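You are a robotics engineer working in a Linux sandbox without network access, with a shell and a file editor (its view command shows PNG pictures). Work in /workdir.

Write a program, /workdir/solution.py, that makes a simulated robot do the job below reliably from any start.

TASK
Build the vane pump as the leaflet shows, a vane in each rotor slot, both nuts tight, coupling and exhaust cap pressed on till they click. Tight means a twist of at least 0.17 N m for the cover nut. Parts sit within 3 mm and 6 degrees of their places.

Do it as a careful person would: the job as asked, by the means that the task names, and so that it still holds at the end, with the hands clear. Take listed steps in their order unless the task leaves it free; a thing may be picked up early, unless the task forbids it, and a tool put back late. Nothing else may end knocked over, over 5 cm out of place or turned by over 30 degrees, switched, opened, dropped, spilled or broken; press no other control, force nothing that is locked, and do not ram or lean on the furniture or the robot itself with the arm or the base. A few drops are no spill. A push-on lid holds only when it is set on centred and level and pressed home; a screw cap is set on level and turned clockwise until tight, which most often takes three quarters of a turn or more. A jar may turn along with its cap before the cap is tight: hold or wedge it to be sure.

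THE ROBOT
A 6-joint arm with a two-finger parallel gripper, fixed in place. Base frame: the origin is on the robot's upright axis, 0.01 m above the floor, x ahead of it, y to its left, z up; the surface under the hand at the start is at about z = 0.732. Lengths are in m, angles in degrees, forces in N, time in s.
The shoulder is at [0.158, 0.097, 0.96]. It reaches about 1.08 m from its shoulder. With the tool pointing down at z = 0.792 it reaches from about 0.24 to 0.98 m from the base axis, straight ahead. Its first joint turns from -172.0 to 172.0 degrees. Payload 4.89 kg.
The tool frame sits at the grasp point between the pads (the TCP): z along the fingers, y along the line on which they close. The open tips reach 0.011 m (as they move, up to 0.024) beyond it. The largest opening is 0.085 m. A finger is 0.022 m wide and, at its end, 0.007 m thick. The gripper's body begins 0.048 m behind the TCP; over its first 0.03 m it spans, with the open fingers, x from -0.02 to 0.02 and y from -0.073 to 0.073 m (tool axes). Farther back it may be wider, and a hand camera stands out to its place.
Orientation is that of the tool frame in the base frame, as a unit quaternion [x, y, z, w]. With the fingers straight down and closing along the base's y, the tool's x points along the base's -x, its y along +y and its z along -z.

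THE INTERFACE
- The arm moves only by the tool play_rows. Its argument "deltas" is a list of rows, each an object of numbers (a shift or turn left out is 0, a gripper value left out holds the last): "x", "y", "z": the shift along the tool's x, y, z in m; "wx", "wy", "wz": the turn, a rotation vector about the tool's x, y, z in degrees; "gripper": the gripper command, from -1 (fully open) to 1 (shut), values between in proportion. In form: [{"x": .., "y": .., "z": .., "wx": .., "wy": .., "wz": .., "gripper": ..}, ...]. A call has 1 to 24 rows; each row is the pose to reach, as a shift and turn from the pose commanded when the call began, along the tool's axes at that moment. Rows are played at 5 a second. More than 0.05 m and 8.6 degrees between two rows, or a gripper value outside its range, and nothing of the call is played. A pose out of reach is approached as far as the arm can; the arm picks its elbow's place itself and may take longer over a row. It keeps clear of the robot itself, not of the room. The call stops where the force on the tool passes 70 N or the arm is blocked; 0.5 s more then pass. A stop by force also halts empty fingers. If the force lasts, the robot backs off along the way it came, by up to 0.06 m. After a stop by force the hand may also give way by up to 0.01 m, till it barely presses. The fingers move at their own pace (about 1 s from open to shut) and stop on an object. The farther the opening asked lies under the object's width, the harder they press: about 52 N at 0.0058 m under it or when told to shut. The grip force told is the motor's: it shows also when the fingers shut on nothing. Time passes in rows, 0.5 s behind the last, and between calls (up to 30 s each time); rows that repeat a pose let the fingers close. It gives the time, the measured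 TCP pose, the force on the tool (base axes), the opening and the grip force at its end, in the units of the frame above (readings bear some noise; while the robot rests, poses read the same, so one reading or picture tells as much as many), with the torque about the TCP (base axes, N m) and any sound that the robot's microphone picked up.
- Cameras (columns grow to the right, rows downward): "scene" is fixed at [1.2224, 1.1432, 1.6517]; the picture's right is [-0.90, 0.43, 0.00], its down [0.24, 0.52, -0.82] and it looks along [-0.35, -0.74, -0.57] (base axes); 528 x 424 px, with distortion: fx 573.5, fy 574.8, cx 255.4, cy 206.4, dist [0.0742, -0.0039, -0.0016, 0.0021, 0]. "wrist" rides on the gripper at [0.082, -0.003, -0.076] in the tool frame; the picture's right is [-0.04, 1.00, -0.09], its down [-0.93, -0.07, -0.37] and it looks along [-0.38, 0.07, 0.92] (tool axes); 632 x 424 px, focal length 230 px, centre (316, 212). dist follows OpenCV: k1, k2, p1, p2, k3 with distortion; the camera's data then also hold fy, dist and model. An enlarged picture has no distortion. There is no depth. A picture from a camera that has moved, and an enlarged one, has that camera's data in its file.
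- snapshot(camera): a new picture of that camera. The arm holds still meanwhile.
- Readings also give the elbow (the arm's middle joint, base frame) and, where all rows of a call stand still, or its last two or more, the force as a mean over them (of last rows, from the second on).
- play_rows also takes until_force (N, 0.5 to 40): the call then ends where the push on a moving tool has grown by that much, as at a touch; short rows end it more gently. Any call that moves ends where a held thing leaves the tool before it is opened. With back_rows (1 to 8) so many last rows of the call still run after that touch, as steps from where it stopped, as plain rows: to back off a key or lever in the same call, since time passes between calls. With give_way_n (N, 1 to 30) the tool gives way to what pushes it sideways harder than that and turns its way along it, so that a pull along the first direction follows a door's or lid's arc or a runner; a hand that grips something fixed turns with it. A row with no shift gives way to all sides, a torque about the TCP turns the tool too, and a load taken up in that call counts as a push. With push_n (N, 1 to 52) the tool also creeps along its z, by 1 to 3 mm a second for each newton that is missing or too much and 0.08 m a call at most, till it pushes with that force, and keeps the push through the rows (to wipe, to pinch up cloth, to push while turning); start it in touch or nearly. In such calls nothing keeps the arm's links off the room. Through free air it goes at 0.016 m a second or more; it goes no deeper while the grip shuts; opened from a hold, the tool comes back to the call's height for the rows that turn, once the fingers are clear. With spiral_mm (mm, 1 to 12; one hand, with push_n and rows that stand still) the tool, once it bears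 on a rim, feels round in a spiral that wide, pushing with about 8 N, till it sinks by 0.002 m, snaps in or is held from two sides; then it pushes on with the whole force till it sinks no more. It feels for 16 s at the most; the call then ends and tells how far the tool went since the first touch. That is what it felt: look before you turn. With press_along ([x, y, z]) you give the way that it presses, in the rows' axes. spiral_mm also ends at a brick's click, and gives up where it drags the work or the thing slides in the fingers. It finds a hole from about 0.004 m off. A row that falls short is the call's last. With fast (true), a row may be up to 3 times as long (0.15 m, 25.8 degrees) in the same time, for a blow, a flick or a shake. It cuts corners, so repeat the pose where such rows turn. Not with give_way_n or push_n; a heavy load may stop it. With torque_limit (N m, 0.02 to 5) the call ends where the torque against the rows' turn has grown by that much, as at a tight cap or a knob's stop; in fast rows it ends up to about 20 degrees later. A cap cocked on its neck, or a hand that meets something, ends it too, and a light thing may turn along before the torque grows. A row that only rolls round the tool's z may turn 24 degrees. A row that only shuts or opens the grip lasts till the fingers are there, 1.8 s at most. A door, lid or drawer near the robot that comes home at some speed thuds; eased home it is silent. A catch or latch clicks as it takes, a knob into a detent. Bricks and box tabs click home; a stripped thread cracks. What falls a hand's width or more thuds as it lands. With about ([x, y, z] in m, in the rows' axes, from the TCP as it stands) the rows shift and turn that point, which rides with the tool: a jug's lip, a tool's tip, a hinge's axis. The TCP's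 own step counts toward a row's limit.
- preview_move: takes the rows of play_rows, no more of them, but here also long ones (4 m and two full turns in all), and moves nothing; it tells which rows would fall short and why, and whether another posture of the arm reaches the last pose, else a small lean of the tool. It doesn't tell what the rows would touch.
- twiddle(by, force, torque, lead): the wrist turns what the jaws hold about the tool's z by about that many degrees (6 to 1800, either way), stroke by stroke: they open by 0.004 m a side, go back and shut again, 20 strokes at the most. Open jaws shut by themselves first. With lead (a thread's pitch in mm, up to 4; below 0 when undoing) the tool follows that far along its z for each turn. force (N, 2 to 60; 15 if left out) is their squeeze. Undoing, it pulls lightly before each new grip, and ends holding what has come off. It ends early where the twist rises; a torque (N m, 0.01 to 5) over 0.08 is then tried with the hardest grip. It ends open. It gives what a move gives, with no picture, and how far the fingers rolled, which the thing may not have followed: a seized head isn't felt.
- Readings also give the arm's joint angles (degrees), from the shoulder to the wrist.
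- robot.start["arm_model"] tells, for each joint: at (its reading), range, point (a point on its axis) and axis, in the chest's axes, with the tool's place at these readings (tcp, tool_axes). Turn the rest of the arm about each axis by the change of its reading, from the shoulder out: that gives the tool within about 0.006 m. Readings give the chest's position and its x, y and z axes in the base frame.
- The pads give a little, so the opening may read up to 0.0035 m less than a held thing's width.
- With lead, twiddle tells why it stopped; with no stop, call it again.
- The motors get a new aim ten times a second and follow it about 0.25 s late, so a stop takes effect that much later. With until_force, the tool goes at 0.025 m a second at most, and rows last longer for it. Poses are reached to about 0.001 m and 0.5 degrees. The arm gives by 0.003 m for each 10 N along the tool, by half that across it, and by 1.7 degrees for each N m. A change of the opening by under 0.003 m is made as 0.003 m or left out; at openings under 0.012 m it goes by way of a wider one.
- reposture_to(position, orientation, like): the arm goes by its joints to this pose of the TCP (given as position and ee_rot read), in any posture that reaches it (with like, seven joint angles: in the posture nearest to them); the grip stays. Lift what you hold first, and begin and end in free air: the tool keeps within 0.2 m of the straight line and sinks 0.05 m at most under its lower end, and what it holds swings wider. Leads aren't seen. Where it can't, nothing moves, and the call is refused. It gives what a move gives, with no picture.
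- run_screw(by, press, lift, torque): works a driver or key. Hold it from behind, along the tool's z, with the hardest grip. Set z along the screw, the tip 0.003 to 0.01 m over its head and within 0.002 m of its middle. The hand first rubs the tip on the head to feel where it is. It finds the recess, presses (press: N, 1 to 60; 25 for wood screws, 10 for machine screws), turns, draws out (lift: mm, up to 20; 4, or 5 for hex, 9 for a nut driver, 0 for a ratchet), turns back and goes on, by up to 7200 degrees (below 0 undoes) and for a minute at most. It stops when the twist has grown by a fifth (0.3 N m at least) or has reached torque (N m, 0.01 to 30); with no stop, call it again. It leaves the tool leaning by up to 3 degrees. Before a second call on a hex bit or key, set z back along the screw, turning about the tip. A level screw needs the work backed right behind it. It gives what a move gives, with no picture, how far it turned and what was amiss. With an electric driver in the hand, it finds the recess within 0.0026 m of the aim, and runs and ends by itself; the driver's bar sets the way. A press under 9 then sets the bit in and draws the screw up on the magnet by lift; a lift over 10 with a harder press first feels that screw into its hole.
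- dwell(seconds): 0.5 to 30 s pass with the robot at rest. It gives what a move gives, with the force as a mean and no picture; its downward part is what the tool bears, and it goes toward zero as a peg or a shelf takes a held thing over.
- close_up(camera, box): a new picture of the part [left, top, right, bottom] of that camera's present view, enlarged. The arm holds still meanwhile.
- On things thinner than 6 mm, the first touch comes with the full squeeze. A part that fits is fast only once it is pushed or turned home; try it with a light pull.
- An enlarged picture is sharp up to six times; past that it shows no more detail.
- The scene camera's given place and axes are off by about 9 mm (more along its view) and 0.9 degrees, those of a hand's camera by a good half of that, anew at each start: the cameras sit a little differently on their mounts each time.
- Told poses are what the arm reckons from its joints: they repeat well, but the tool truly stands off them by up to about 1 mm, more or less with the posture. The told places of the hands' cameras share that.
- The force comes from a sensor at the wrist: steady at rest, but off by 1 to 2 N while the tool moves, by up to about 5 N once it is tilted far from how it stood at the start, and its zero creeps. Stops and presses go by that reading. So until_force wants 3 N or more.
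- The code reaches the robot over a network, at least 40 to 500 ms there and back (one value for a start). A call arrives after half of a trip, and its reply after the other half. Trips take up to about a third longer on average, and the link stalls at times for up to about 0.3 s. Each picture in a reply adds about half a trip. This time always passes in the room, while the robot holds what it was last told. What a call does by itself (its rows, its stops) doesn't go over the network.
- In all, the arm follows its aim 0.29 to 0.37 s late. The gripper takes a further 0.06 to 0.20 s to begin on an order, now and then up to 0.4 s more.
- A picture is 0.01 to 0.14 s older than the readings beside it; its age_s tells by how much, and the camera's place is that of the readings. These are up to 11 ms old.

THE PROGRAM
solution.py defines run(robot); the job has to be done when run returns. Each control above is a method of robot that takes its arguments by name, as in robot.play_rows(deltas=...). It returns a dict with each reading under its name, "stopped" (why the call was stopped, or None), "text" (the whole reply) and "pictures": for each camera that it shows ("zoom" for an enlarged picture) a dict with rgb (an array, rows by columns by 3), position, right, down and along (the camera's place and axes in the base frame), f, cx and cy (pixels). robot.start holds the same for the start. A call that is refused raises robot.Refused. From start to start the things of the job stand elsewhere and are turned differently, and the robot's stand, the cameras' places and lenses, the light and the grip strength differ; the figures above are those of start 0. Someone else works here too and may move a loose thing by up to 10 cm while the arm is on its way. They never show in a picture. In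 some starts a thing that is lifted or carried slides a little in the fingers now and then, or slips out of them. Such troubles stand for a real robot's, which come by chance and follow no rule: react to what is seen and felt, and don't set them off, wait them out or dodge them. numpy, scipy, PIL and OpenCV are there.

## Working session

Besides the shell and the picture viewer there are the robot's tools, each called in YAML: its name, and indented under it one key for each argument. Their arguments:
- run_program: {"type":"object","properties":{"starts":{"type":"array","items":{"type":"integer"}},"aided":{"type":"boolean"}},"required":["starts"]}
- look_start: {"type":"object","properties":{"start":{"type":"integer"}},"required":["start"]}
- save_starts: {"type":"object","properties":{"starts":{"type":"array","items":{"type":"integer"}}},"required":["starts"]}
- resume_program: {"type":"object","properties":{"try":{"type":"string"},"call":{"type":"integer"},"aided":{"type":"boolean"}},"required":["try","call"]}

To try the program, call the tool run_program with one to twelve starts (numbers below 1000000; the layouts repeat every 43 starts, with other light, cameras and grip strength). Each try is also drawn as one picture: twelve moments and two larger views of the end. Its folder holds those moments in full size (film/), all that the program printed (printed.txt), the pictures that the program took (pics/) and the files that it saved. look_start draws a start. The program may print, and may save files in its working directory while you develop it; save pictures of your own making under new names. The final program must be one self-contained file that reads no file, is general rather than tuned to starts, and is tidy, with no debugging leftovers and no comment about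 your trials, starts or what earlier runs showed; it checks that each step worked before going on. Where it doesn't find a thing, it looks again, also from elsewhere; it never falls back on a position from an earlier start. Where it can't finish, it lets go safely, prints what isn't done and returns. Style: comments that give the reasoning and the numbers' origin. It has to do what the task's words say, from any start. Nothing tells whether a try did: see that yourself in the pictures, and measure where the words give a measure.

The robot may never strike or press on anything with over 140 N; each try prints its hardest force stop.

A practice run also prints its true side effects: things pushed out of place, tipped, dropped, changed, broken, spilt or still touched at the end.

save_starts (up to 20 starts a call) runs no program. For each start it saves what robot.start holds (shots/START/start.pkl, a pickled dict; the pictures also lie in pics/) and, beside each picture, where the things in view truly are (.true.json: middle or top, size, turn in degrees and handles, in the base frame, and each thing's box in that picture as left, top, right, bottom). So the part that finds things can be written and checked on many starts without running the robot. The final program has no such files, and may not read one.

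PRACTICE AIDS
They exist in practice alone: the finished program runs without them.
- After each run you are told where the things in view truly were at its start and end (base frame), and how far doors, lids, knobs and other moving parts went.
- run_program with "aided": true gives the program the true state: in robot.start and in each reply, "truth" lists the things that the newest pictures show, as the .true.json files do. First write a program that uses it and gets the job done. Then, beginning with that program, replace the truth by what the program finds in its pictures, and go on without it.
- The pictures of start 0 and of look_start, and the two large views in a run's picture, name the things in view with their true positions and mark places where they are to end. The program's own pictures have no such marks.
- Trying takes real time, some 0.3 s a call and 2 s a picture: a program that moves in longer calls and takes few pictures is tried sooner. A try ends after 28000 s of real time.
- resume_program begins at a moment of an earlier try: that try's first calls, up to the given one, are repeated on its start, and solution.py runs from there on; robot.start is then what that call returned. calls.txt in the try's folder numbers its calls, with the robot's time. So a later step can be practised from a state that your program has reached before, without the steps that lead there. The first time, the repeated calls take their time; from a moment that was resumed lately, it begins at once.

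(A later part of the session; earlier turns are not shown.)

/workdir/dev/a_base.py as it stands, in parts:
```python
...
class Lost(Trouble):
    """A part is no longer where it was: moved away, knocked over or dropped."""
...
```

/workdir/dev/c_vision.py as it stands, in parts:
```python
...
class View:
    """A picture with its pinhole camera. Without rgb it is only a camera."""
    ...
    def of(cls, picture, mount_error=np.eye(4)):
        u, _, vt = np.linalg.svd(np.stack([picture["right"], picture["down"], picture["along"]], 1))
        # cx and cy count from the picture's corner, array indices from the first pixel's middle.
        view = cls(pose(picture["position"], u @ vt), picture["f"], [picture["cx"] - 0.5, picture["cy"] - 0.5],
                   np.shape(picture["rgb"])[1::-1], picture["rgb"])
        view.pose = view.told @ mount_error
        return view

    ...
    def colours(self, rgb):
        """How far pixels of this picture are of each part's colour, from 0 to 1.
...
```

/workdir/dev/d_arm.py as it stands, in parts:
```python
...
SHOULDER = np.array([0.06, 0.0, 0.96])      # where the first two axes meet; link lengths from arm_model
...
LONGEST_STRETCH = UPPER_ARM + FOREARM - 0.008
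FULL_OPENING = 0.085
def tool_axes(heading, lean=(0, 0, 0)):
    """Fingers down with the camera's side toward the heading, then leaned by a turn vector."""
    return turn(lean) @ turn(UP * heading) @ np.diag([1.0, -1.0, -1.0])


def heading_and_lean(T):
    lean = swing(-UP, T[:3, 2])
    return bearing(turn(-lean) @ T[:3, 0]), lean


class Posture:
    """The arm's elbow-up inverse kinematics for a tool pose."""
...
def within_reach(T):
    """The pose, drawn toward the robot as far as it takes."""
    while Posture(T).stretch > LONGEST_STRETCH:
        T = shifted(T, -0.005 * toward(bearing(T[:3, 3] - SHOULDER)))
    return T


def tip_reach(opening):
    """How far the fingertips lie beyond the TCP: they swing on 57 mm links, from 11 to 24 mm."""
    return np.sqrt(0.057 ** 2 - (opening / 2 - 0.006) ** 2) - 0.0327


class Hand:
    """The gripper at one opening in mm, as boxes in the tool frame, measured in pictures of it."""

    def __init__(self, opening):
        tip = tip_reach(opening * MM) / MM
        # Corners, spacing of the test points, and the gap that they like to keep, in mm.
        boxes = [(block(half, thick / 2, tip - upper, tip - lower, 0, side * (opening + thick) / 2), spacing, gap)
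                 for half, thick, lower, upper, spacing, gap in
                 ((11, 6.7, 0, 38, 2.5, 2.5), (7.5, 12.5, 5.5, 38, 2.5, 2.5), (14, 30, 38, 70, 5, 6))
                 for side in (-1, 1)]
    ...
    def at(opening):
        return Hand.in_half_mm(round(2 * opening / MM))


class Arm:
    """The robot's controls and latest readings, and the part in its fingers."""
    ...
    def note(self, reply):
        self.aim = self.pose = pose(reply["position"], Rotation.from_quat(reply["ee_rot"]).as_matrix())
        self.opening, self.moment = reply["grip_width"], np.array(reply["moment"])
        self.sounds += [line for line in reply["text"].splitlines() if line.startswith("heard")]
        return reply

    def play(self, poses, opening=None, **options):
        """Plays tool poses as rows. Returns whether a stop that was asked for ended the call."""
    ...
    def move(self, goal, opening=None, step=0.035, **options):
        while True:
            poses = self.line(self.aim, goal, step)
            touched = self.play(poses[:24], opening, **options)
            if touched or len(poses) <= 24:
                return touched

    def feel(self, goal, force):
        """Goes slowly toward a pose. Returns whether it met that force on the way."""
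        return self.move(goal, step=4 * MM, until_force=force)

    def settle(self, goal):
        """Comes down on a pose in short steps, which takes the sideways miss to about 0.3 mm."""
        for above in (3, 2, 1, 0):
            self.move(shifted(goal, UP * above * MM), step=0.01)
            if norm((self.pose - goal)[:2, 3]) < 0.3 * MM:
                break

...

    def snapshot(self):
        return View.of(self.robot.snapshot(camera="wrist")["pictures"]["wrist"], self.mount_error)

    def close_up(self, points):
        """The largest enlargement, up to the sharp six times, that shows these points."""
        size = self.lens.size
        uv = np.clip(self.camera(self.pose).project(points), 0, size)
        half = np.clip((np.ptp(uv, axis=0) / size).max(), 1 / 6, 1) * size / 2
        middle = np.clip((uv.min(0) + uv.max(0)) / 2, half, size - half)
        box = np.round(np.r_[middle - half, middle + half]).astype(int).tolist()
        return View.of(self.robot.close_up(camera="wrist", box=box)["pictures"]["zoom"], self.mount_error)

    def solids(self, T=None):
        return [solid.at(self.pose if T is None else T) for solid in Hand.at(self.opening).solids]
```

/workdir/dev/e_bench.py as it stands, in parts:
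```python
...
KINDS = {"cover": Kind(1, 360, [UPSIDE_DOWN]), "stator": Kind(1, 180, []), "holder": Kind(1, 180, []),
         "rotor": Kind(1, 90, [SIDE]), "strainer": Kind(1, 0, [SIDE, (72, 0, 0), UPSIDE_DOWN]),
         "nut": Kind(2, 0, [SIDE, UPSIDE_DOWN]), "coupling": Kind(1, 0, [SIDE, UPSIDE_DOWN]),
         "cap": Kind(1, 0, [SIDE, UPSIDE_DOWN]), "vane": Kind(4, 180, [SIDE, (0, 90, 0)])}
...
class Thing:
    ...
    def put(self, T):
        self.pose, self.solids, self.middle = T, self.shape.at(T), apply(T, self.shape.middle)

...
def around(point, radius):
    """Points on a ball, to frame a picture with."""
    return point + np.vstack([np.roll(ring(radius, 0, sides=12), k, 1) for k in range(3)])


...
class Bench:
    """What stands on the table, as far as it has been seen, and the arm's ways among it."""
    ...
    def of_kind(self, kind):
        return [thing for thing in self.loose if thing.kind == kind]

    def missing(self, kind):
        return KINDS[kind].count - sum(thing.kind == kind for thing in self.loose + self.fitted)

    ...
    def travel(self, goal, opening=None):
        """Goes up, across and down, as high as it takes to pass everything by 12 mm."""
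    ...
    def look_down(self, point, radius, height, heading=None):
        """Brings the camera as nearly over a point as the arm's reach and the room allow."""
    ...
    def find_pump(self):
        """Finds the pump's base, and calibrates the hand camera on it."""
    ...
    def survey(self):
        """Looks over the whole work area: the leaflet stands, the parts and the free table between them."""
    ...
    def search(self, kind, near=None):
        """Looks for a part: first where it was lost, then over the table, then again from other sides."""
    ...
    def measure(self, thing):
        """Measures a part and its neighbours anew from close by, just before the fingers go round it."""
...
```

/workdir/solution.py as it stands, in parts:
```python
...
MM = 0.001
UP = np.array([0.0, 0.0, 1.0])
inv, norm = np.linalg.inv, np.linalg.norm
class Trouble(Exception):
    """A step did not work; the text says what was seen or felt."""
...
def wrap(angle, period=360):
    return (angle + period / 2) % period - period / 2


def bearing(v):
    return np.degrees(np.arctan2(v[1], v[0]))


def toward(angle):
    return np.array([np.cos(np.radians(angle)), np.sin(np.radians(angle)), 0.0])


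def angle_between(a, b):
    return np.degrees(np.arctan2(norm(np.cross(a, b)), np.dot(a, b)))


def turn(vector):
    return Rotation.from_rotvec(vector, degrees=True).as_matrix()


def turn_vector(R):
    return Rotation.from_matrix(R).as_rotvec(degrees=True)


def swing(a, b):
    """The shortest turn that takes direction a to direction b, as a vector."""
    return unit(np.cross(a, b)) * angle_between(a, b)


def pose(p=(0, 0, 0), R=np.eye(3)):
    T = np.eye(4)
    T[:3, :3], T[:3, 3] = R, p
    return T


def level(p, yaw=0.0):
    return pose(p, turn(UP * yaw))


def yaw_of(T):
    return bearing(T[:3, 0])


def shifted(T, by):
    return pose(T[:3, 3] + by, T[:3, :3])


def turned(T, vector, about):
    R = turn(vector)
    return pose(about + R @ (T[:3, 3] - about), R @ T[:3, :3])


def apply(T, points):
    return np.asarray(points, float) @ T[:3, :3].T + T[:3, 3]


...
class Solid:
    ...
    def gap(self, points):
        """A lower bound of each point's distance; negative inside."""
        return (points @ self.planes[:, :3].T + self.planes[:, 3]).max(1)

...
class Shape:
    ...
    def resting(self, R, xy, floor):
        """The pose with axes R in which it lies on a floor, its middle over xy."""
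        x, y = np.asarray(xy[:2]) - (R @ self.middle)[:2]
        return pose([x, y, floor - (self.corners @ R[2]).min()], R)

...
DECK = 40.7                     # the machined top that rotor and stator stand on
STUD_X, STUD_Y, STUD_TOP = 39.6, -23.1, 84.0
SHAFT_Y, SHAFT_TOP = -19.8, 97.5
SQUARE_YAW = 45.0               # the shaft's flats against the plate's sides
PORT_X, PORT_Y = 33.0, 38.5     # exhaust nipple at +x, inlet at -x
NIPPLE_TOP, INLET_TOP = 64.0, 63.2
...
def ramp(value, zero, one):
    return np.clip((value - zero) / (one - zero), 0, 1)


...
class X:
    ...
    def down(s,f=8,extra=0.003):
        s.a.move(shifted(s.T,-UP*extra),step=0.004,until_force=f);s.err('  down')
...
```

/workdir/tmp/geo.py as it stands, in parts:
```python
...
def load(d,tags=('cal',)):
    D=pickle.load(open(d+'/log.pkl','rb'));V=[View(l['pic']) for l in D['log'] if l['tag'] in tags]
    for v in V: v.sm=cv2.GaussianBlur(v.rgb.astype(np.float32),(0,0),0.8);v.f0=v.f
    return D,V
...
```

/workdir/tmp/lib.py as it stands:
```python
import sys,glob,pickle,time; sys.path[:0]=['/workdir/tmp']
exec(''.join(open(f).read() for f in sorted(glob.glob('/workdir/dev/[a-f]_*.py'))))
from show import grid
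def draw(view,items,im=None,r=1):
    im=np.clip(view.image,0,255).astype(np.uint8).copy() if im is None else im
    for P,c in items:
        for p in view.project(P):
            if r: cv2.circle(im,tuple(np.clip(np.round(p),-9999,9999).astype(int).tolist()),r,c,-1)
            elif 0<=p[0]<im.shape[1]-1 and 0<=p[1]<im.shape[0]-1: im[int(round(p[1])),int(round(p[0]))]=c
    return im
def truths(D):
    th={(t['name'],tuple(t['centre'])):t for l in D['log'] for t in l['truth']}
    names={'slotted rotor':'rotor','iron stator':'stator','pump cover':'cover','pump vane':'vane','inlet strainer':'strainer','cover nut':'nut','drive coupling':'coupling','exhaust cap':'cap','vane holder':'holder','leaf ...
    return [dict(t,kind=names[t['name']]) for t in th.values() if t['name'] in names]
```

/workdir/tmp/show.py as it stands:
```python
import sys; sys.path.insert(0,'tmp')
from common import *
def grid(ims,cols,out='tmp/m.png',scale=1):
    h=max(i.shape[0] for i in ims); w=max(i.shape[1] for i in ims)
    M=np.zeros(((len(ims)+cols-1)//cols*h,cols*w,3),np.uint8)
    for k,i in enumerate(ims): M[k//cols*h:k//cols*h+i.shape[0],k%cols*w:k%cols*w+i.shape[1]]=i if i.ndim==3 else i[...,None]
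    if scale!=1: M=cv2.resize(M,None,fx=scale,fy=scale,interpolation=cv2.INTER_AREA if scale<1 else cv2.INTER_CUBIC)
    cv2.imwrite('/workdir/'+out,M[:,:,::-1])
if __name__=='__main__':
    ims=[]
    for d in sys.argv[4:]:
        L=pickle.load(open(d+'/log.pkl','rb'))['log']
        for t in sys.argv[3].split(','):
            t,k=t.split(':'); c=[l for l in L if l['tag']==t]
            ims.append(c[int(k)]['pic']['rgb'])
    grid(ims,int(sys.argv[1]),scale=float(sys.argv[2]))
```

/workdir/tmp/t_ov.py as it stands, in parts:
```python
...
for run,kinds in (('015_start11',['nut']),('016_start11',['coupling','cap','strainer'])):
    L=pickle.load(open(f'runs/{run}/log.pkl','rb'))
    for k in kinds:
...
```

```bash
cd /workdir && cat > dev/f_job.py <<'EOF'
# --------------------------------------------------------------------- job

ROUND = range(0, 360, 15)
ACROSS_FLANGE = [side + off for side in (90, 270) for off in (0, -12, 12, -24, 24)]     # on its two arcs

# Ways to hold a part, in mm in its own frame: the point between the pads, the closing
# directions, the width, the contact's half breadth and its span of heights, how low the
# fingertips may come on the upright part, and a penalty for a second choice.
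Grip = namedtuple("Grip", "x y angles width breadth low high floor penalty")
GRIPS = {
    "rotor": [Grip(0, 0, (0, 90, 180, 270), 38.1, 0, 1, 26, 6, 0), Grip(0, 0, ROUND, 38.4, 0, 1, 26, 6, 0.3)],
    # Out at the arm's limit only a grip on the wall, one finger in the bore, may lean the right way.
    "stator": [Grip(0, 0, ACROSS_FLANGE, 55.8, 0, 0, 27, 6, 0),
               Grip(35.3, 0, (0, 180), 30, 0, 12, 27, 13, 2), Grip(-35.3, 0, (0, 180), 30, 0, 12, 27, 13, 2)],
    "cover": [Grip(0, 0, ACROSS_FLANGE, 55.8, 0, 0, 7.7, 0, 0), Grip(0, 3.3, ROUND, 24.8, 0, 7.7, 16.5, 8.5, 0.5)],
    "vane": [Grip(0, 0, (90, 270), 3.9, 5, 0, 27, 12, 0), Grip(0, 0, (0, 180), 11.5, 1.6, 0, 27, 12, 0)],
    "nut": [Grip(0, 0, ROUND, 24.2, 0, 7, 19, 6, 0)],
    "coupling": [Grip(0, 0, ROUND, 25.7, 0, 0, 23, 5, 0)],
    "cap": [Grip(0, 0, ROUND, 20.7, 0, 0, 20, 4, 0)],
    "strainer": [Grip(0, 0, ROUND, 22.5, 0, 13, 22, 14.5, 0)],
}
LEANS = (0, 10, -10, 20, -20, 28, -28, 35, -35, 42, -42, 48, -48, 55, -55, 60, -60)
REVERSIBLE = ("rotor", "stator", "vane")    # the same either way up

# A grasp: the tool's pose, the opening before it, the part's width in it, the part's own
# direction that is to point up when it is let go, and whether it can go straight to its seat.
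Grasp = namedtuple("Grasp", "cost pose opening width up direct")

# A part's place in the pump, in mm in the frame of the Thing that it is set on: x, y and the
# height of its foot when home, the turns that fit, and how far above home it meets its guide,
# comes to rest unpressed, and may be let go to slide the rest of the way.
Seat = namedtuple("Seat", "on x y z yaws entry rests slides")

THREAD_LEAD = 1.0       # mm a turn
TWIST = 0.3             # N m: well over the 0.17 asked for, and half of what the pads can pass on
TRIES = 10              # grasps for one part, those that only set it up or bring it nearer included


class Job:
    def __init__(self, robot):
        self.arm = Arm(robot)
        self.bench = Bench(self.arm)
        self.grasp = None

    def home(self, seat, yaw):
        return seat.on.pose @ level(np.array([seat.x, seat.y, seat.z]) * MM * self.bench.scale, yaw)

    def above(self, T, mm):
        return shifted(T, UP * mm * MM * self.bench.scale)

    # ---- planning

    def holds(self, thing):
        """Every way to put the pads on a part as it lies, cheapest first: (cost, tool pose, width, ups)."""
        k, P, ways = self.bench.scale * MM, thing.pose, []
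        upright, foot = P[2, 2] > 0.9, apply(P, thing.shape.corners)[:, 2].min()
        for grip in GRIPS[thing.kind]:
            tip = tip_reach(grip.width * k)
            floor = foot + max(0.7 * MM, grip.floor * k * upright)
            for angle, lean in itertools.product(grip.angles, LEANS):
                across = P[:3, :3] @ toward(angle)
                R = tool_axes(bearing(across) + 90, lean * toward(bearing(across)))
                posture = Posture(pose(apply(P, np.array([grip.x, grip.y, grip.low]) * k) - tip * R[:, 2], R))
                if abs(across[2]) > 0.2 or posture.stretch > LONGEST_STRETCH + 0.02 or abs(posture.roll) > 172:
                    continue
                if upright:
                    ups = [UP] if abs(lean) > 20 else []    # a far part is brought near and taken anew
                elif P[2, 2] < -0.9:
                    ups = [toward(angle + 90), toward(angle - 90)]      # first on to its side
                else:
                    ups = [UP, -UP] if thing.kind in REVERSIBLE else [UP]
                cost = (grip.penalty + 3 * bool(ups) + abs(lean) / 15 + (abs(posture.roll) / 250) ** 2
                        + ramp(posture.stretch, 0.78, 0.82))
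                contact = apply(P, [(np.array([grip.x, grip.y, z]) + b * toward(angle + 90)) * k
                                    for z in np.arange(grip.low + 0.5, grip.high) for b in (-grip.breadth, 0, grip.breadth)])
                for z, aside in itertools.product(np.arange(grip.high - 3, grip.low - 2, -2.5), (0, -4, 4, -8, 8)):
                    p = apply(P, np.array([grip.x, grip.y, z]) * k) - R @ [aside * MM, 0, tip - 2 * MM]
                    too_low = floor - (p[2] + tip * R[2, 2] - 11 * MM * abs(R[2, 0]))
                    p[2] += max(too_low, 0)
                    x, _, depth = ((contact - p) @ R).T
                    length = np.sum((np.abs(x) < 10.7 * MM) & (depth < tip)) / 3     # mm of contact on a pad
                    if length >= 2 and not (upright and too_low > 2.5 * k):
                        ways.append((cost + 14 / min(length, 18) + abs(aside) / 30, pose(p, R), grip.width * k, ups))
        return sorted(ways, key=lambda way: way[0])

    def placing(self, hold, width, opening, seats):
        """The seat and turn with the most room for the hand: (room, seat, the part's pose there)."""
        choices = [(seat, self.home(seat, yaw)) for seat in seats for yaw in seat.yaws]
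        best = (-1.0, None, None)
        for seat, home in sorted(choices, key=lambda choice: abs(Posture(choice[1] @ inv(hold)).roll)):
            T = self.above(home @ inv(hold), max(seat.rests, seat.slides, 2))
            if Posture(self.above(T, seat.entry + 25)).possible:
                room = min(self.bench.room(T, width), self.bench.room(T, opening))
                best = max(best, (room, seat, home), key=lambda choice: choice[0])
                if room >= 1:
                    break
        return best

    def plan(self, thing, seats):
        """The best grasp of a part, or None."""
        bench, best = self.bench, None
        for cost, T, width, ups in self.holds(thing):
            if best and cost >= best.cost:
                break
            opening, hold = width + (4 if thing.kind == "vane" else 7) * MM, inv(T) @ thing.pose
            here = bench.room(T, opening, thing)
            if here < 0.2 or best and cost + 2 * (1 - here) >= best.cost:
                continue
            there, up = (-1.0 if ups else self.placing(hold, width, opening, seats)[0]), UP
            direct = there >= 0.3
            if not direct:
                cost += 0 if ups else 3
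                hand = Hand.at(opening)
                points = apply(inv(hold), hand.points)
                there, up = max(((min(1.0, ((points @ up - (thing.shape.corners @ up).min() + 1.8 * MM) / hand.gaps).min()), up)
                                 for up in ups or [UP]), key=lambda choice: choice[0])
            cost += 2 * (1 - here) + 2 * (1 - there)
            if (direct or there > 0.8) and (best is None or cost < best.cost):
                best = Grasp(cost, T, opening, width, up, direct)
        return best

    # ---- handling

    @staticmethod
    def standoff(T):
        """Back along the fingers till they are 45 mm higher, above all that lies on the table."""
        return shifted(T, T[:3, 2] * 0.045 / T[2, 2])

    def pick(self, kind, seats):
        arm, bench = self.arm, self.bench
        plans = [(self.plan(thing, seats), thing) for thing in bench.of_kind(kind)]
        grasp, thing = min(plans, key=lambda plan: plan[0].cost if plan[0] else np.inf)
        if grasp:
            bench.travel(self.standoff(grasp.pose), grasp.opening)
            bench.measure(thing)
            first, grasp = grasp, self.plan(thing, seats)
        if not grasp:
            bench.loose.remove(thing)
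            raise Lost(f"the fingers have no room round the {kind}", thing.middle)
        T, self.grasp = grasp.pose, grasp
        if norm(turn_vector(T[:3, :3].T @ first.pose[:3, :3])) > 8 or grasp.opening != first.opening:
            bench.travel(self.standoff(T), grasp.opening)
        tips = apply(T, Hand.at(grasp.opening).points)[:, 2].min()
        rise = max(solid.top for solid in thing.solids) - tips + 3 * MM
        start = shifted(T, T[:3, 2] * rise / T[2, 2])
        arm.move(shifted(start, UP * 6 * MM))
        arm.settle(start)
        if arm.feel(T, 5) and norm((arm.pose - T)[:3, 3]) > 1.5 * MM:
            arm.move(self.standoff(T), step=0.015)
            bench.loose.remove(thing)
            raise Lost(f"the fingers met something on the way down to the {kind}", thing.middle)
        arm.grip(0)
        if abs(arm.opening - grasp.width) > 2.5 * MM + grasp.width / 20:
            self.release()
            bench.loose.remove(thing)
            raise Lost(f"the fingers did not close on the {kind}", thing.middle)
        bench.loose.remove(thing)
        hold = inv(arm.pose) @ thing.pose
        hold[1, 3] = (inv(T) @ thing.pose)[1, 3]    # closing has centred it between the pads
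        arm.held = Thing(kind, thing.shape, hold)
        arm.move(within_reach(shifted(arm.aim, UP * 0.045)), step=0.015)

    def release(self):
        """Opens just enough, and draws the hand back."""
        self.arm.held = None
        self.arm.grip(self.grasp.opening)
        self.arm.move(self.standoff(self.arm.aim), step=0.015)

    def measure_hold(self):
        """Measures how the part sits in the fingers, where it may have slid."""
        arm, held = self.arm, self.arm.held
        T, axes = arm.pose @ held.pose, arm.pose[:3, :3]
        view = arm.close_up(around(apply(arm.pose, held.middle), max(held.shape.radius, 0.014) + 8 * MM))
        pads = apply(arm.pose, [0, 0, tip_reach(arm.opening) - 5 * MM])
        best = fit([view], held.shape, T, (0.5, 0.3, 0.3, 0.3, 0.4, 2), 1.5 * MM, arm.solids(), axes)
        for shift, pitch in itertools.product((0, -3, 3, 6), (0, -8, 8)):
            start = shifted(turned(T, axes[:, 1] * pitch, pads), axes @ [0.7, 0, 0.7] * shift * MM)
            other, share = fit([view], held.shape, start, (3, 0.3, 3, 1, 6, 6), 3 * MM, arm.solids(), axes)
            if share - 0.08 > best[1]:      # only a clearly better fit shows a slide
                best = (other, share - 0.08)
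        held.put(inv(arm.pose) @ best[0])
        return best[1]

    def put_down(self):
        """Sets the held part on a free piece of table within easy reach. Returns the place."""
        arm, bench, held = self.arm, self.bench, self.arm.held
        free = np.min([solid.gap(bench.spots) for solid in bench.solids()], 0) - held.shape.radius
        cost = (4 * ramp(free, 0.06, 0.01) + 4 * ramp(norm((bench.spots - SHOULDER)[:, :2], axis=1), 0.8, 0.9)
                + 3 * norm(bench.spots - arm.pose[:3, 3], axis=1))

        def tool_pose(spot, yaw):
            axes = axes_now @ held.pose[:3, :3]
            R = turn(UP * yaw) @ turn(swing(axes @ self.grasp.up, UP)) @ axes
            return held.shape.resting(R, spot, bench.table) @ inv(held.pose)

        axes_now, refused = arm.pose[:3, :3], []
        for spot in bench.spots[np.argsort(cost)[:60]]:
            if any(norm(spot - other) < 0.05 for other in refused):
                continue
            for yaw in sorted(range(-165, 181, 15), key=abs):
                T = shifted(tool_pose(spot, yaw), UP * 3 * MM)
                if bench.room(T, self.grasp.opening) < 1 or not Posture(shifted(T, UP * 0.1)).possible:
                    continue
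                bench.travel(shifted(T, UP * 0.04))
                self.measure_hold()
                T = tool_pose(spot, yaw)
                arm.move(shifted(T, UP * 0.035))
                arm.feel(shifted(T, -UP * 4 * MM), 4)
                if arm.pose[2, 3] - T[2, 3] < 3 * MM:
                    self.release()
                    return spot
                refused.append(spot)
                arm.move(shifted(T, UP * 0.045))
                break
        raise Trouble(f"there is no free place to put the {held.kind} down")

    def insert(self, seats):
        """Sets the held part on a seat and lets go. Returns the seat and the part's pose when home."""
        arm, bench, held, grasp = self.arm, self.bench, self.arm.held, self.grasp
        for attempt in range(3):
            room, seat, home = self.placing(held.pose, grasp.width, grasp.opening, seats)
            if room < 0.15:
                break
            bench.travel(self.above(home @ inv(held.pose), seat.entry + 22))
            self.measure_hold()
            T = home @ inv(held.pose)
            lowest = next((mm for mm in np.arange(-2, seat.entry - 2, 0.5)
                           if min(bench.room(self.above(T, max(mm, 1)), w) for w in (grasp.width, grasp.opening)) > 0.2), None)
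            if lowest is None:
                continue
            arm.move(self.above(T, seat.entry + 9))
            # Seat and part are measured from one posture, so that the arm's own error drops out.
            view = arm.close_up(apply(seat.on.pose, seat.on.shape.corners * 1.1))
            seen, share = fit([view], seat.on.shape, seat.on.pose, (0.5, 0.5, 0, 0, 0, 0.2), MM,
                              arm.solids() + bench.solids(seat.on) + held.shape.at(arm.pose @ held.pose))
            if share > 0.35:
                T = seen @ inv(seat.on.pose) @ T
            arm.settle(self.above(T, seat.entry + 2))
            if self.lower(T, lowest, max(lowest, seat.rests) + 1.5, search=attempt > 0):
                self.release()
                return seat, home
            arm.move(self.above(T, seat.entry + 22), step=0.01)
        raise Trouble(f"the {held.kind} did not go on")

    def lower(self, T, lowest, enough, search):
        """Lowers the held part toward its home pose T. Returns whether it got down far enough."""
        arm = self.arm

        def is_down():
            return arm.pose[2, 3] < self.above(T, enough)[2, 3]

        arm.feel(self.above(T, lowest), 6)
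        if search and not is_down():
            arm.play([arm.aim] * 4, push_n=10, spiral_mm=2.5, press_along=(-UP @ T[:3, :3]).tolist())
            if not is_down():
                arm.feel(shifted(arm.pose, UP * (self.above(T, lowest) - arm.pose)[2, 3]), 6)
        return is_down()

    def seen_on(self, kind, T):
        """The part as a Thing, if a picture shows it within 2.5 mm of a pose; else None."""
        arm, shape = self.arm, self.bench.shapes[kind]
        view = arm.close_up(around(apply(T, shape.middle), max(shape.radius, 0.014) + 8 * MM))
        quality, seen = locate(view, shape, [T], 4 * MM, arm.solids() + self.bench.solids())
        return Thing(kind, shape, seen) if quality > 0.25 and norm((seen - T)[:3, 3]) < 2.5 * MM else None

    def find_seated(self, kind, seats):
        """Looks at the pump from two sides for a part on one of the seats. Returns (seat, Thing) or None."""
        bench = self.bench
        for spin in (0, 90):
            bench.look_down(self.home(seats[0], 0)[:3, 3] - 0.03 * toward(bench.front + spin), 0.03, 0.2, bench.front + spin)
            for seat in seats:
                thing = self.seen_on(kind, self.above(self.home(seat, seat.yaws[0]), seat.rests))
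                if thing:
                    return seat, thing
        return None

    def set_on(self, kind, seats):
        """Brings one part of a kind to one of the seats, which is then struck off. Returns the seat and the part."""
        arm, bench, near = self.arm, self.bench, None
        for _ in range(TRIES):
            if near is not None or not bench.of_kind(kind):
                bench.search(kind, near)
            if not bench.of_kind(kind):
                raise Trouble(f"no {kind} was found")
            try:
                try:
                    self.pick(kind, seats)
                    near = self.insert(seats)[1][:3, 3] if self.grasp.direct else self.put_down()
                except Trouble as trouble:
                    if not arm.held:
                        raise
                    print(f"{trouble}; taking it anew")
                    near = self.put_down()
            except Lost as lost:
                print(f"{lost}; looking for it")
                near = lost.place
            if min(norm((self.home(seat, 0)[:3, 3] - near)[:2]) for seat in seats) < 0.02:
                seated = self.find_seated(kind, seats)
                if seated:
                    seats.remove(seated[0])
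                    bench.fitted.append(seated[1])
                    return seated
        raise Trouble(f"the {kind} could not be fitted")

    def straight_over(self, thing, height, openings, roll):
        """The tool on a fitted part's axis with its tips at a height, turned to where it has most room."""
        poses = [pose(np.r_[thing.pose[:2, 3], height + tip_reach(openings[0])], tool_axes(heading)) for heading in ROUND]
        return max(poses, key=lambda T: self.bench.room(T, openings[1], thing, margin=6 * MM) - abs(Posture(T).roll - roll) / 400)

    def tighten(self, seat, nut):
        """Runs a nut down its stud, then measures the twist that it holds."""
        arm, bench, k = self.arm, self.bench, self.bench.scale * MM
        width, home = GRIPS["nut"][0].width * k, self.home(seat, 0)
        # Tips 10.5 mm up the nut stay above the cover's boss when it is down.
        T = self.straight_over(nut, nut.pose[2, 3] + 10.5 * k, (width, width + 8 * MM), -50)
        bench.travel(shifted(T, UP * 0.03), width + 8 * MM)
        arm.settle(shifted(T, UP * 0.012))
        arm.feel(T, 5)
        for _ in range(4):
            reply = arm.note(arm.robot.twiddle(by=1080, force=15, torque=TWIST, lead=THREAD_LEAD))
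            if reply["stopped"]:
                break
        arm.grip(0)
        rest, twist = arm.moment[2], 0.0
        for _ in range(15):
            arm.play([turned(arm.aim, -UP * 2.5, arm.aim[:3, 3])] * 2)
            twist = arm.moment[2] - rest
            if twist > TWIST:
                break
        arm.grip(width + 8 * MM)
        arm.move(self.standoff(arm.aim), step=0.015)
        nut.put(home)
        if twist <= TWIST or not self.seen_on("nut", home):
            raise Trouble(f"a nut is not down and tight (twist {twist:.2f} N m)")
        print(f"nut tight at {twist:.2f} N m")

    def press(self, seat, thing):
        """Presses a push fit home with the shut fingertips; in the grip it would slide before it clicks."""
        arm, bench = self.arm, self.bench
        T = self.straight_over(thing, self.home(seat, 0)[2, 3] + thing.shape.height, (0, 0), 0)
        bench.travel(self.above(T, seat.rests + 20), 0)
        arm.feel(self.above(T, -2), 4)
        for force in (20, 35, 52, 52):      # such fits take up to 45 N
            if any("snap" in sound or "click" in sound for sound in arm.sounds):
                break
            arm.play([arm.aim] * 8, push_n=force)
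        short = arm.pose[2, 3] - T[2, 3]
        arm.move(self.above(T, 60), step=0.015)
        thing.put(self.home(seat, 0))
        if short > 1.2 * MM:
            raise Trouble(f"the {thing.kind} stands {short / MM:.1f} mm short of home")

    # ---- the leaflet's steps

    def steps(self):
        """Does the job, and yields the name of each step when it is done."""
        bench = self.bench
        bench.find_pump()
        bench.survey()
        base, cover = bench.base, DECK + 27.5
        squares = [SQUARE_YAW + quarter for quarter in (0, 90, 180, 270)]
        _, rotor = self.set_on("rotor", [Seat(base, 0, SHAFT_Y, DECK, squares, SHAFT_TOP - DECK, 0, 0)])
        yield "rotor"
        self.set_on("stator", [Seat(base, 0, STUD_Y, DECK, (0, 180), STUD_TOP - DECK, 0, 0)])
        yield "stator"
        slots = [Seat(rotor, *13.8 * toward(angle)[:2], 0.3, (angle, angle + 180), 27.2, 0, 18) for angle in (0, 90, 180, 270)]
        while slots:
            self.set_on("vane", slots)
            yield "vane"
        self.set_on("cover", [Seat(base, 0, STUD_Y, cover, (0,), SHAFT_TOP - cover, 0, 0)])
        yield "cover"
        studs = [Seat(base, x, STUD_Y, cover + 7.7, ROUND, STUD_TOP - cover - 7.7, 5.1, 0) for x in (STUD_X, -STUD_X)]
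        while studs:
            self.tighten(*self.set_on("nut", studs))
            yield "nut"
        for kind, seat in (("coupling", Seat(base, 0, SHAFT_Y, 86, ROUND, SHAFT_TOP - 86, 7.5, 0)),
                           ("cap", Seat(base, PORT_X, PORT_Y, 52, ROUND, NIPPLE_TOP - 52, 1.7, 0))):
            self.arm.sounds.clear()
            self.press(*self.set_on(kind, [seat]))
            yield kind
        self.set_on("strainer", [Seat(base, -PORT_X, PORT_Y, INLET_TOP - 13.2, ROUND, 13.2, 0, 0)])
        yield "strainer"

    def stand_clear(self):
        """Puts down what is still held, and lifts the open hand well above the work."""
        arm, bench = self.arm, self.bench
        if bench.base is None:
            return
        try:
            if arm.held:
                self.put_down()
        except Trouble as trouble:
            print(trouble)
            if arm.held:
                arm.feel(shifted(arm.pose, UP * (bench.table - arm.pose[2, 3])), 4)
                self.release()
        arm.move(within_reach(shifted(arm.aim, UP * max(0.0, bench.table + 0.25 - arm.aim[2, 3]))))
        bench.travel(within_reach(pose(apply(bench.base.pose, [0, -0.12, 0.36]), tool_axes(bench.front))), FULL_OPENING)


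def run(robot):
    job = Job(robot)
    to_do = ["rotor", "stator"] + 4 * ["vane"] + ["cover", "nut", "nut", "coupling", "cap", "strainer"]
    try:
        for done in job.steps():
            to_do.remove(done)
    except (Trouble, robot.Refused) as trouble:
        print(f"Stopped: {trouble}.")
    try:
        job.stand_clear()
    except (Trouble, robot.Refused) as trouble:
        print(f"The hand may not be clear: {trouble}.")
    print("Not fitted: " + ", ".join(to_do) + "." if to_do else "The pump is built.")
EOF
cat > dev/x_dbg.py <<'EOF'


# ---- dev only: logs calls and method results
import pickle,time as _t,traceback
LOG=[];EV=[];TAG=[''];np.set_printoptions(suppress=True,precision=1,linewidth=200)
NAMES={'slotted rotor':'rotor','iron stator':'stator','pump cover':'cover','pump vane':'vane','inlet strainer':'strainer','cover nut':'nut','drive coupling':'coupling','exhaust cap':'cap','vane holder':'holder','leaflet':'leaflet'}
def ev(*a): EV.append(f"{len(LOG)} "+' '.join(f'{x:.2f}' if isinstance(x,float) else str(x) for x in a))
class Spy:
    def __init__(s,robot): s.r=robot;s.start=robot.start;s.Refused=robot.Refused
    def __getattr__(s,name):
        f=getattr(s.r,name)
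        def call(**kw):
            r=f(**kw);q=dict(r);q['pictures']={k:dict(p,rgb=cv2.imencode('.jpg',np.asarray(p['rgb']),[1,95])[1]) for k,p in r['pictures'].items()}
            LOG.append(dict(call=name,kw=kw,reply=q,tag=TAG[-1]))
            x=[l[:200] for l in r['text'].split('\n') if name not in('close_up','snapshot') and 'as was asked' not in l and l.split(':')[0] not in('mean force',"joints allow a turn about the tool's z of",'time','position','ee_rot','contact_force','moment','grip_width','grip_force','joint angles','elbow','chest position','chest axes')]
            if x: ev('   !',TAG[-1],x)
            return r
        return call
JOB=[]
def truth(kind,T,shape):
    c=apply(T,shape.middle);ts=[t for t in LOG[-1]['reply'].get('truth') or [] if NAMES.get(t['name'])==kind]
    if not ts: return ''
    t=min(ts,key=lambda t:norm(t['centre']-c))
    return f"err{(c-t['centre'])/MM} yaw{wrap(yaw_of(T)-t['yaw']-90*(kind=='vane'),KINDS[kind].period or 1e-3):.0f} tilt{angle_between(T[:3,2],UP):.0f}/{t['tilt']}"
def pf(p): return (apply(inv(JOB[0].bench.base.pose),p)/MM).round()
def hook(cls,name,after=None,before=None):
    f=getattr(cls,name)
    def g(*a,**k):
        TAG.append(name);b=before(*a) if before else None;t=_t.process_time()
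        try: r=f(*a,**k)
        except Trouble as e:
            if not hasattr(e,'told'): e.told=1;ev('RAISE',name,e)
            raise
        finally: TAG.pop()
        if after: after(r,b,*a)
        if name=='plan' and _t.process_time()-t>3: ev('slow plan',_t.process_time()-t)
        return r
    setattr(cls,name,g)
hook(Job,'__init__',lambda r,b,s,*a:JOB.append(s))
hook(Bench,'find_pump',lambda r,b,s:ev('pump',s.base.pose[:3,3]/MM,float(yaw_of(s.base.pose)),float(s.scale)))
hook(Bench,'admit',lambda r,b,s,t:t and ev('  admit' if r else '  reject',t.kind,float(t.quality),pf(t.middle),truth(t.kind,t.pose,t.shape) if r else ''))
hook(Bench,'survey',lambda r,b,s:ev('survey missing',{k:s.missing(k) for k in KINDS if s.missing(k)},'leaflets',len(s.leaflets)))
hook(Bench,'search',lambda r,b,s,k,*a:ev('SEARCH',k,r))
hook(Bench,'scan');hook(Bench,'examine');hook(Bench,'travel');hook(Job,'insert');hook(Job,'tighten',lambda *a:ev('tight'));hook(Job,'press',lambda r,b,s,seat,t:ev('pressed',truth(t.kind,t.pose,t.shape)))
hook(Bench,'measure',lambda r,b,s,t:ev('measure',t.kind,LAST[0],(t.middle-b)/MM,truth(t.kind,t.pose,t.shape)),lambda s,t:t.middle)
hook(Job,'pick',lambda r,b,s,k,*a:ev('picked',k,'cost',float(s.grasp.cost),'lean',round(norm(heading_and_lean(s.grasp.pose)[1])),'direct',s.grasp.direct,'w',s.arm.opening/MM,'H',s.arm.held.middle/MM))
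hook(Job,'measure_hold',lambda r,b,s:ev('  hold',float(r),(s.arm.held.middle-apply(b,s.arm.held.shape.middle))/MM,turn_vector(s.arm.held.pose[:3,:3]@b[:3,:3].T),truth(s.arm.held.kind,s.arm.pose@s.arm.held.pose,s.arm.held.shape)) or LOG[-1].update(H0=b,H=s.arm.held.pose,T=s.arm.pose,w=s.arm.opening,kind=s.arm.held.kind),lambda s:s.arm.held.pose)
hook(Job,'lower',lambda r,b,s,T,lo,en:ev('  lower' if r else '  LOWER FAILED',(s.arm.pose-T)[:3,3]/MM,float(lo),float(en),'sight',b),lambda *a:LASTFIT[0])
hook(Job,'put_down',lambda r,b,s:ev('put_down',pf(r)))
hook(Job,'seen_on',lambda r,b,s,k,T:ev('  seen' if r else '  unseen',k,LAST[0],(LAST[1]-T)[:2,3]/MM,truth(k,LAST[1],s.bench.shapes[k]) if r else ''))
LAST=[0,0];LASTFIT=[0];_locate=locate;_fit=fit
def locate(*a):
    r=_locate(*a);LAST[:]=float(r[0]),r[1];return r
def fit(v,s,T,*a):
    r=_fit(v,s,T,*a);LASTFIT[0]=f'{r[1]:.2f} {(r[0]-T)[:2,3]/MM}';return r
_run=run
def run(robot):
    t=_t.time()
    try: _run(Spy(robot))
    except Exception: print(traceback.format_exc()[-900:])
    j=JOB[0];b=j.bench
    print('real %d cpu %d'%(_t.time()-t,_t.process_time()))
    open('events.txt','w').write('\n'.join(EV)+'\n')
    pickle.dump(dict(log=LOG,E=j.arm.mount_error,mount=j.arm.mount,B=b.base and b.base.pose,s=b.scale,leaflets=[l.corners for l in b.leaflets],loose=[(t.kind,t.pose) for t in b.loose],fitted=[(t.kind,t.pose) for t in b.fitted]),open('log.pkl','wb'))
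EOF
cat > tmp/pics.py <<'EOF'
from lib import *
import fnmatch
# pics.py cols scale run pattern...   (call numbers as in events.txt)
L=pickle.load(open('runs/'+sys.argv[3]+'/log.pkl','rb'))['log'];ims=[]
for i,l in enumerate(L,1):
    if l['call'] in('close_up','snapshot') and any(fnmatch.fnmatch(l['tag'],p) or p==str(i) or '-' in p and int(p.split('-')[0])<=i<=int(p.split('-')[1]) for p in sys.argv[4:]):
        im=cv2.imdecode(list(l['reply']['pictures'].values())[0]['rgb'],1);cv2.putText(im,f"{i} {l['tag']}",(4,22),0,0.8,(255,0,255),2);ims.append(im)
grid(ims,int(sys.argv[1]),scale=float(sys.argv[2]))
EOF
cat dev/[a-f]_*.py dev/x_dbg.py > solution.py; python -c "import solution"; df -h /workdir | tail -1; du -sh runs
```

```text
/dev/vda        252G  2.4G   79G   3% /
939M	runs
```

run_program:
  starts: [11]
  aided: true

```text
start 11: the program ran to its end; ended at 303 s after 234 calls; force stops 0; side effects: none; picture: runs/017_start11/film.png
truly, at the start (base frame, m): slotted rotor middle [0.566, -0.341, 0.764], turned -24.0 degrees; iron stator middle [0.688, -0.24, 0.764], turned 134.0 degrees; pump cover middle [0.713, 0.261, 0.758], turned -146.0 degrees; pump vane middle [0.874, 0.207, 0.771], turned 58.0 degrees; pump vane middle [0.851, 0.183, 0.771], turned -121.0 degrees; pump vane middle [0.824, 0.162, 0.771], turned -149.0 degrees; pump vane middle [0.795, 0.124, 0.771], turned 52.0 degrees; inlet strainer middle [0.715, 0.092, 0.761], turned 97.0 degrees; cover nut middle [0.567, -0.114, 0.76], turned -38.0 degrees; cover nut middle [0.603, -0.018, 0.76], turned 71.0 degrees; drive coupling middle [0.647, -0.433, 0.762], turned 93.0 degrees; exhaust cap middle [0.584, -0.222, 0.76], turned 26.0 degrees
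truly, at the end (base frame, m): slotted rotor middle [0.762, -0.064, 0.804], turned -51.0 degrees; iron stator middle [0.759, -0.063, 0.804], turned 84.0 degrees; pump cover middle [0.713, 0.261, 0.758], turned -146.0 degrees; pump vane middle [0.874, 0.207, 0.771], turned 58.0 degrees; pump vane middle [0.851, 0.183, 0.771], turned -121.0 degrees; pump vane middle [0.824, 0.162, 0.771], turned -149.0 degrees; pump vane middle [0.795, 0.124, 0.771], turned 52.0 degrees; inlet strainer middle [0.715, 0.092, 0.761], turned 97.0 degrees; cover nut middle [0.567, -0.114, 0.76], turned -38.0 degrees; cover nut middle [0.603, -0.018, 0.76], turned 71.0 degrees; drive coupling middle [0.647, -0.433, 0.762], turned 93.0 degrees; exhaust cap middle [0.584, -0.222, 0.76], turned 26.0 degrees; vane holder middle [0.827, 0.165, 0.758], turned -128.0 degrees
the fingers met something on the way down to the vane; looking for it
the fingers met something on the way down to the vane; looking for it
the fingers met something on the way down to the vane; looking for it
the fingers met something on the way down to the vane; looking for it
the fingers met something on the way down to the vane; looking for it
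the fingers met something on the way down to the vane; looking for it
the fingers met something on the way down to the vane; looking for it
the fingers met something on the way down to the vane; looking for it
the fingers met something on the way down to the vane; looking for it
the fingers met something on the way down to the vane; looking for it
Stopped: the vane could not be fitted.
Not fitted: vane, vane, vane, vane, cover, nut, nut, coupling, cap, strainer.
real 234 cpu 29
```

```bash
cd /workdir && cut -c1-170 runs/017_start11/events.txt | head -120
```

```text
25 pump [781.7 -65.1 749.9] -96.48 1.00
29   admit cover 0.87 [-317. -106.    8.] err[-0.9  1.   0.1] yaw0 tilt0/0
30   reject stator 0.19 [-245.   23.   14.] 
31   reject holder 0.04 [-573. -165.    8.] 
32   reject holder 0.19 [-530. -122.    8.] 
33   reject holder 0.05 [-580.   77.    8.] 
34   reject holder 0.16 [-655.  228.    8.] 
35   reject rotor 0.26 [-274.   37.   19.] 
36   reject rotor 0.09 [-195.  -14.   14.] 
37   reject rotor 0.17 [-238.   12.   19.] 
38   reject rotor 0.20 [-258.   30.   14.] 
39   admit strainer 0.83 [-149.  -86.   11.] err[-1.5  1.1 -0.1] yaw0 tilt0/0
40   reject coupling 0.09 [-179.  -13.   13.] 
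41   admit vane 0.65 [-187.   -7.   14.] err[ 0.8 -2.7 -7.6] yaw-1 tilt0/0
42   admit vane 0.70 [-230.   18.   14.] err[ 1.5 -0.9 -7.6] yaw1 tilt0/0
43   admit vane 0.71 [-281.   63.   14.] err[ 2.2 -0.1 -7.6] yaw1 tilt0/0
44   admit vane 0.59 [-254.   43.   14.] err[ 1.8 -0.6 -7.6] yaw-1 tilt0/0
47   admit stator 0.97 [183. -74.  14.] err[-0.4  1.  -0.4] yaw-0 tilt0/0
48   reject holder 0.61 [-233.   18.    8.] 
49   reject rotor 0.23 [-262.   36.   19.] 
50   reject rotor 0.07 [-290.   49.   19.] 
51   reject rotor 0.33 [-200.   -7.   19.] 
52   reject rotor 0.34 [-225.   18.   19.] 
53   admit nut 0.67 [  72. -209.   10.] err[-0.9  0.8 -0.5] yaw0 tilt0/0
54   admit nut 0.80 [ -28. -184.   10.] err[-0.8  1.  -0.5] yaw-0 tilt0/0
55   reject coupling 0.06 [-266.   40.   12.] 
56   admit cap 0.89 [ 177. -180.   10.] err[-0.7  1.5  0. ] yaw-0 tilt0/0
57   reject vane 0.41 [-193.   -6.   14.] 
58   admit vane 0.72 [-260.   44.   14.] err[ 3.9  5.5 -7.6] yaw5 tilt0/0
62   reject holder 0.25 [529. -62.   8.] 
63   reject holder 0.21 [ 301. -237.    8.] 
64   reject holder 0.23 [ 529. -138.    8.] 
65   admit rotor 0.57 [ 297. -184.   14.] err[-0.4  1.9 -0.5] yaw0 tilt0/0
66   reject rotor 0.06 [ 521. -174.   19.] 
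67   reject rotor 0.03 [ 511. -185.   14.] 
68   admit coupling 0.71 [380. -93.  12.] err[-0.3  1.1 -0.6] yaw-0 tilt0/0
68 survey missing {'holder': 1} leaflets 2
70 measure rotor 0.57 [ 0.9 -0.9  0. ] err[ 0.5  0.9 -0.5] yaw0 tilt0/0
78 picked rotor cost 0.79 lean 0 direct True w 37.80 H [ 0.2  0.  15.2]
80   hold 0.89 [-0.1  0.  -0.1] [-0.1  0.5  0. ] err[ 0.6  0.8 -0.3] yaw0 tilt1/0
87   lower [-0.1 -0.2 -0. ] -2.00 1.50 sight 0.91 [-0.  -0.2]
92   seen rotor 0.88 [-0.5  0.7] err[-0.4  1.8  0.2] yaw-0 tilt0/0
94 measure stator 0.91 [ 1.3  0.3 -0. ] err[ 0.8  1.3 -0.4] yaw0 tilt0/0
100 picked stator cost 0.78 lean 0 direct True w 55.80 H [-0.3 -0.  13.2]
104   hold 0.96 [-0.2  0.3 -0.2] [ 0.  -0.1  0.2] err[ 0.3  0.1 -0.3] yaw-1 tilt0/0
108   lower [-0.1 -0.2  0.1] -2.00 1.50 sight 0.80 [ 0.1 -0.3]
112   seen stator 0.91 [0.1 0.5] err[-0.1  1.1  0.3] yaw-1 tilt0/0
114 measure vane 0.52 [-2.2 -4.8 -0. ] err[ 1.7  0.7 -7.6] yaw4 tilt0/0
121 RAISE pick the fingers met something on the way down to the vane
124   reject holder 0.55 [-231.   16.    8.] 
125   admit vane 0.58 [-256.   41.   14.] err[ 0.8  1.5 -7.6] yaw3 tilt0/0
126   reject vane 0.69 [-283.   62.   14.] 
126 SEARCH vane True
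128 measure vane 0.63 [ 4.5 -2.5  0. ] err[ 5.3 -1.  -7.6] yaw-1 tilt0/0
134 RAISE pick the fingers met something on the way down to the vane
137   reject holder 0.63 [-233.   17.    8.] 
138   admit vane 0.59 [-256.   41.   14.] err[ 0.7  1.5 -7.6] yaw3 tilt0/0
139   reject vane 0.69 [-283.   62.   14.] 
139 SEARCH vane True
141 measure vane 0.65 [ 4.4 -2.5  0. ] err[ 5.1 -1.  -7.6] yaw-1 tilt0/0
145 RAISE pick the fingers met something on the way down to the vane
148   reject holder 0.36 [-233.   19.    8.] 
149   admit vane 0.59 [-256.   41.   14.] err[ 0.8  1.5 -7.6] yaw2 tilt0/0
150   reject vane 0.70 [-283.   62.   14.] 
150 SEARCH vane True
152 measure vane 0.62 [ 4.6 -2.6  0. ] err[ 5.4 -1.1 -7.6] yaw-1 tilt0/0
159 RAISE pick the fingers met something on the way down to the vane
162   reject holder 0.59 [-232.   17.    8.] 
163   admit vane 0.61 [-256.   41.   14.] err[ 0.6  1.5 -7.6] yaw2 tilt0/0
163 SEARCH vane True
165 measure vane 0.63 [ 4.8 -2.8  0. ] err[ 5.4 -1.3 -7.6] yaw-1 tilt0/0
169 RAISE pick the fingers met something on the way down to the vane
172   reject holder 0.34 [-232.   18.    8.] 
173   admit vane 0.59 [-256.   41.   14.] err[ 0.8  1.5 -7.6] yaw1 tilt0/0
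174   reject vane 0.67 [-283.   62.   14.] 
174 SEARCH vane True
176 measure vane 0.60 [ 4.4 -2.6  0. ] err[ 5.2 -1.1 -7.6] yaw-1 tilt0/0
181 RAISE pick the fingers met something on the way down to the vane
184   reject holder 0.57 [-234.   18.    8.] 
185   admit vane 0.62 [-256.   42.   14.] err[ 0.9  1.6 -7.6] yaw1 tilt0/0
185 SEARCH vane True
187 measure vane 0.60 [ 4.3 -2.3  0. ] err[ 5.2 -0.7 -7.6] yaw-1 tilt0/0
192 RAISE pick the fingers met something on the way down to the vane
195   reject holder 0.59 [-233.   17.    8.] 
196   admit vane 0.56 [-256.   42.   14.] err[ 0.9  1.6 -7.6] yaw1 tilt0/0
197   reject vane 0.67 [-283.   62.   14.] 
197 SEARCH vane True
199 measure vane 0.62 [ 3.9 -2.6  0. ] err[ 4.7 -1.  -7.6] yaw-1 tilt0/0
206 RAISE pick the fingers met something on the way down to the vane
209   reject holder 0.57 [-233.   17.    8.] 
210   admit vane 0.61 [-256.   42.   14.] err[ 0.9  1.5 -7.6] yaw2 tilt0/0
210 SEARCH vane True
212 measure vane 0.63 [ 4.4 -2.6  0. ] err[ 5.3 -1.1 -7.6] yaw-1 tilt0/0
219 RAISE pick the fingers met something on the way down to the vane
222   reject holder 0.57 [-232.   17.    8.] 
223   admit vane 0.61 [-256.   41.   14.] err[ 0.6  1.2 -7.6] yaw2 tilt0/0
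223 SEARCH vane True
225 measure vane 0.62 [ 4.6 -2.4  0. ] err[ 5.2 -1.2 -7.6] yaw-1 tilt0/0
232 RAISE pick the fingers met something on the way down to the vane
```

```bash
cd /workdir && cat >> tmp/lib.py <<'EOF'
np.set_printoptions(suppress=True,precision=2,linewidth=200)
def load(run):
    return pickle.load(open(glob.glob('/workdir/runs/'+run+'/log.pkl')[0],'rb'))
def view_of(D,n):
    p=list(D['log'][n-1]['reply']['pictures'].values())[0]
    return View.of(dict(p,rgb=cv2.imdecode(p['rgb'],1)),D['E'])
def pose_at(D,n):
    r=[l['reply'] for l in D['log'][:n] if 'position' in l['reply']][-1]
    return pose(r["position"], Rotation.from_quat(r["ee_rot"]).as_matrix()),r['grip_width']
EOF
cat > tmp/t.py <<'EOF'
from lib import *
D=load('017_start11');ims=[]
V=[view_of(D,n) for n in(28,46,61)]
grid([v.image for v in V]+[255*v.colours(v.image)['grey'] for v in V],3,scale=0.8)
EOF
python tmp/t.py
```

```text
(no output)
```

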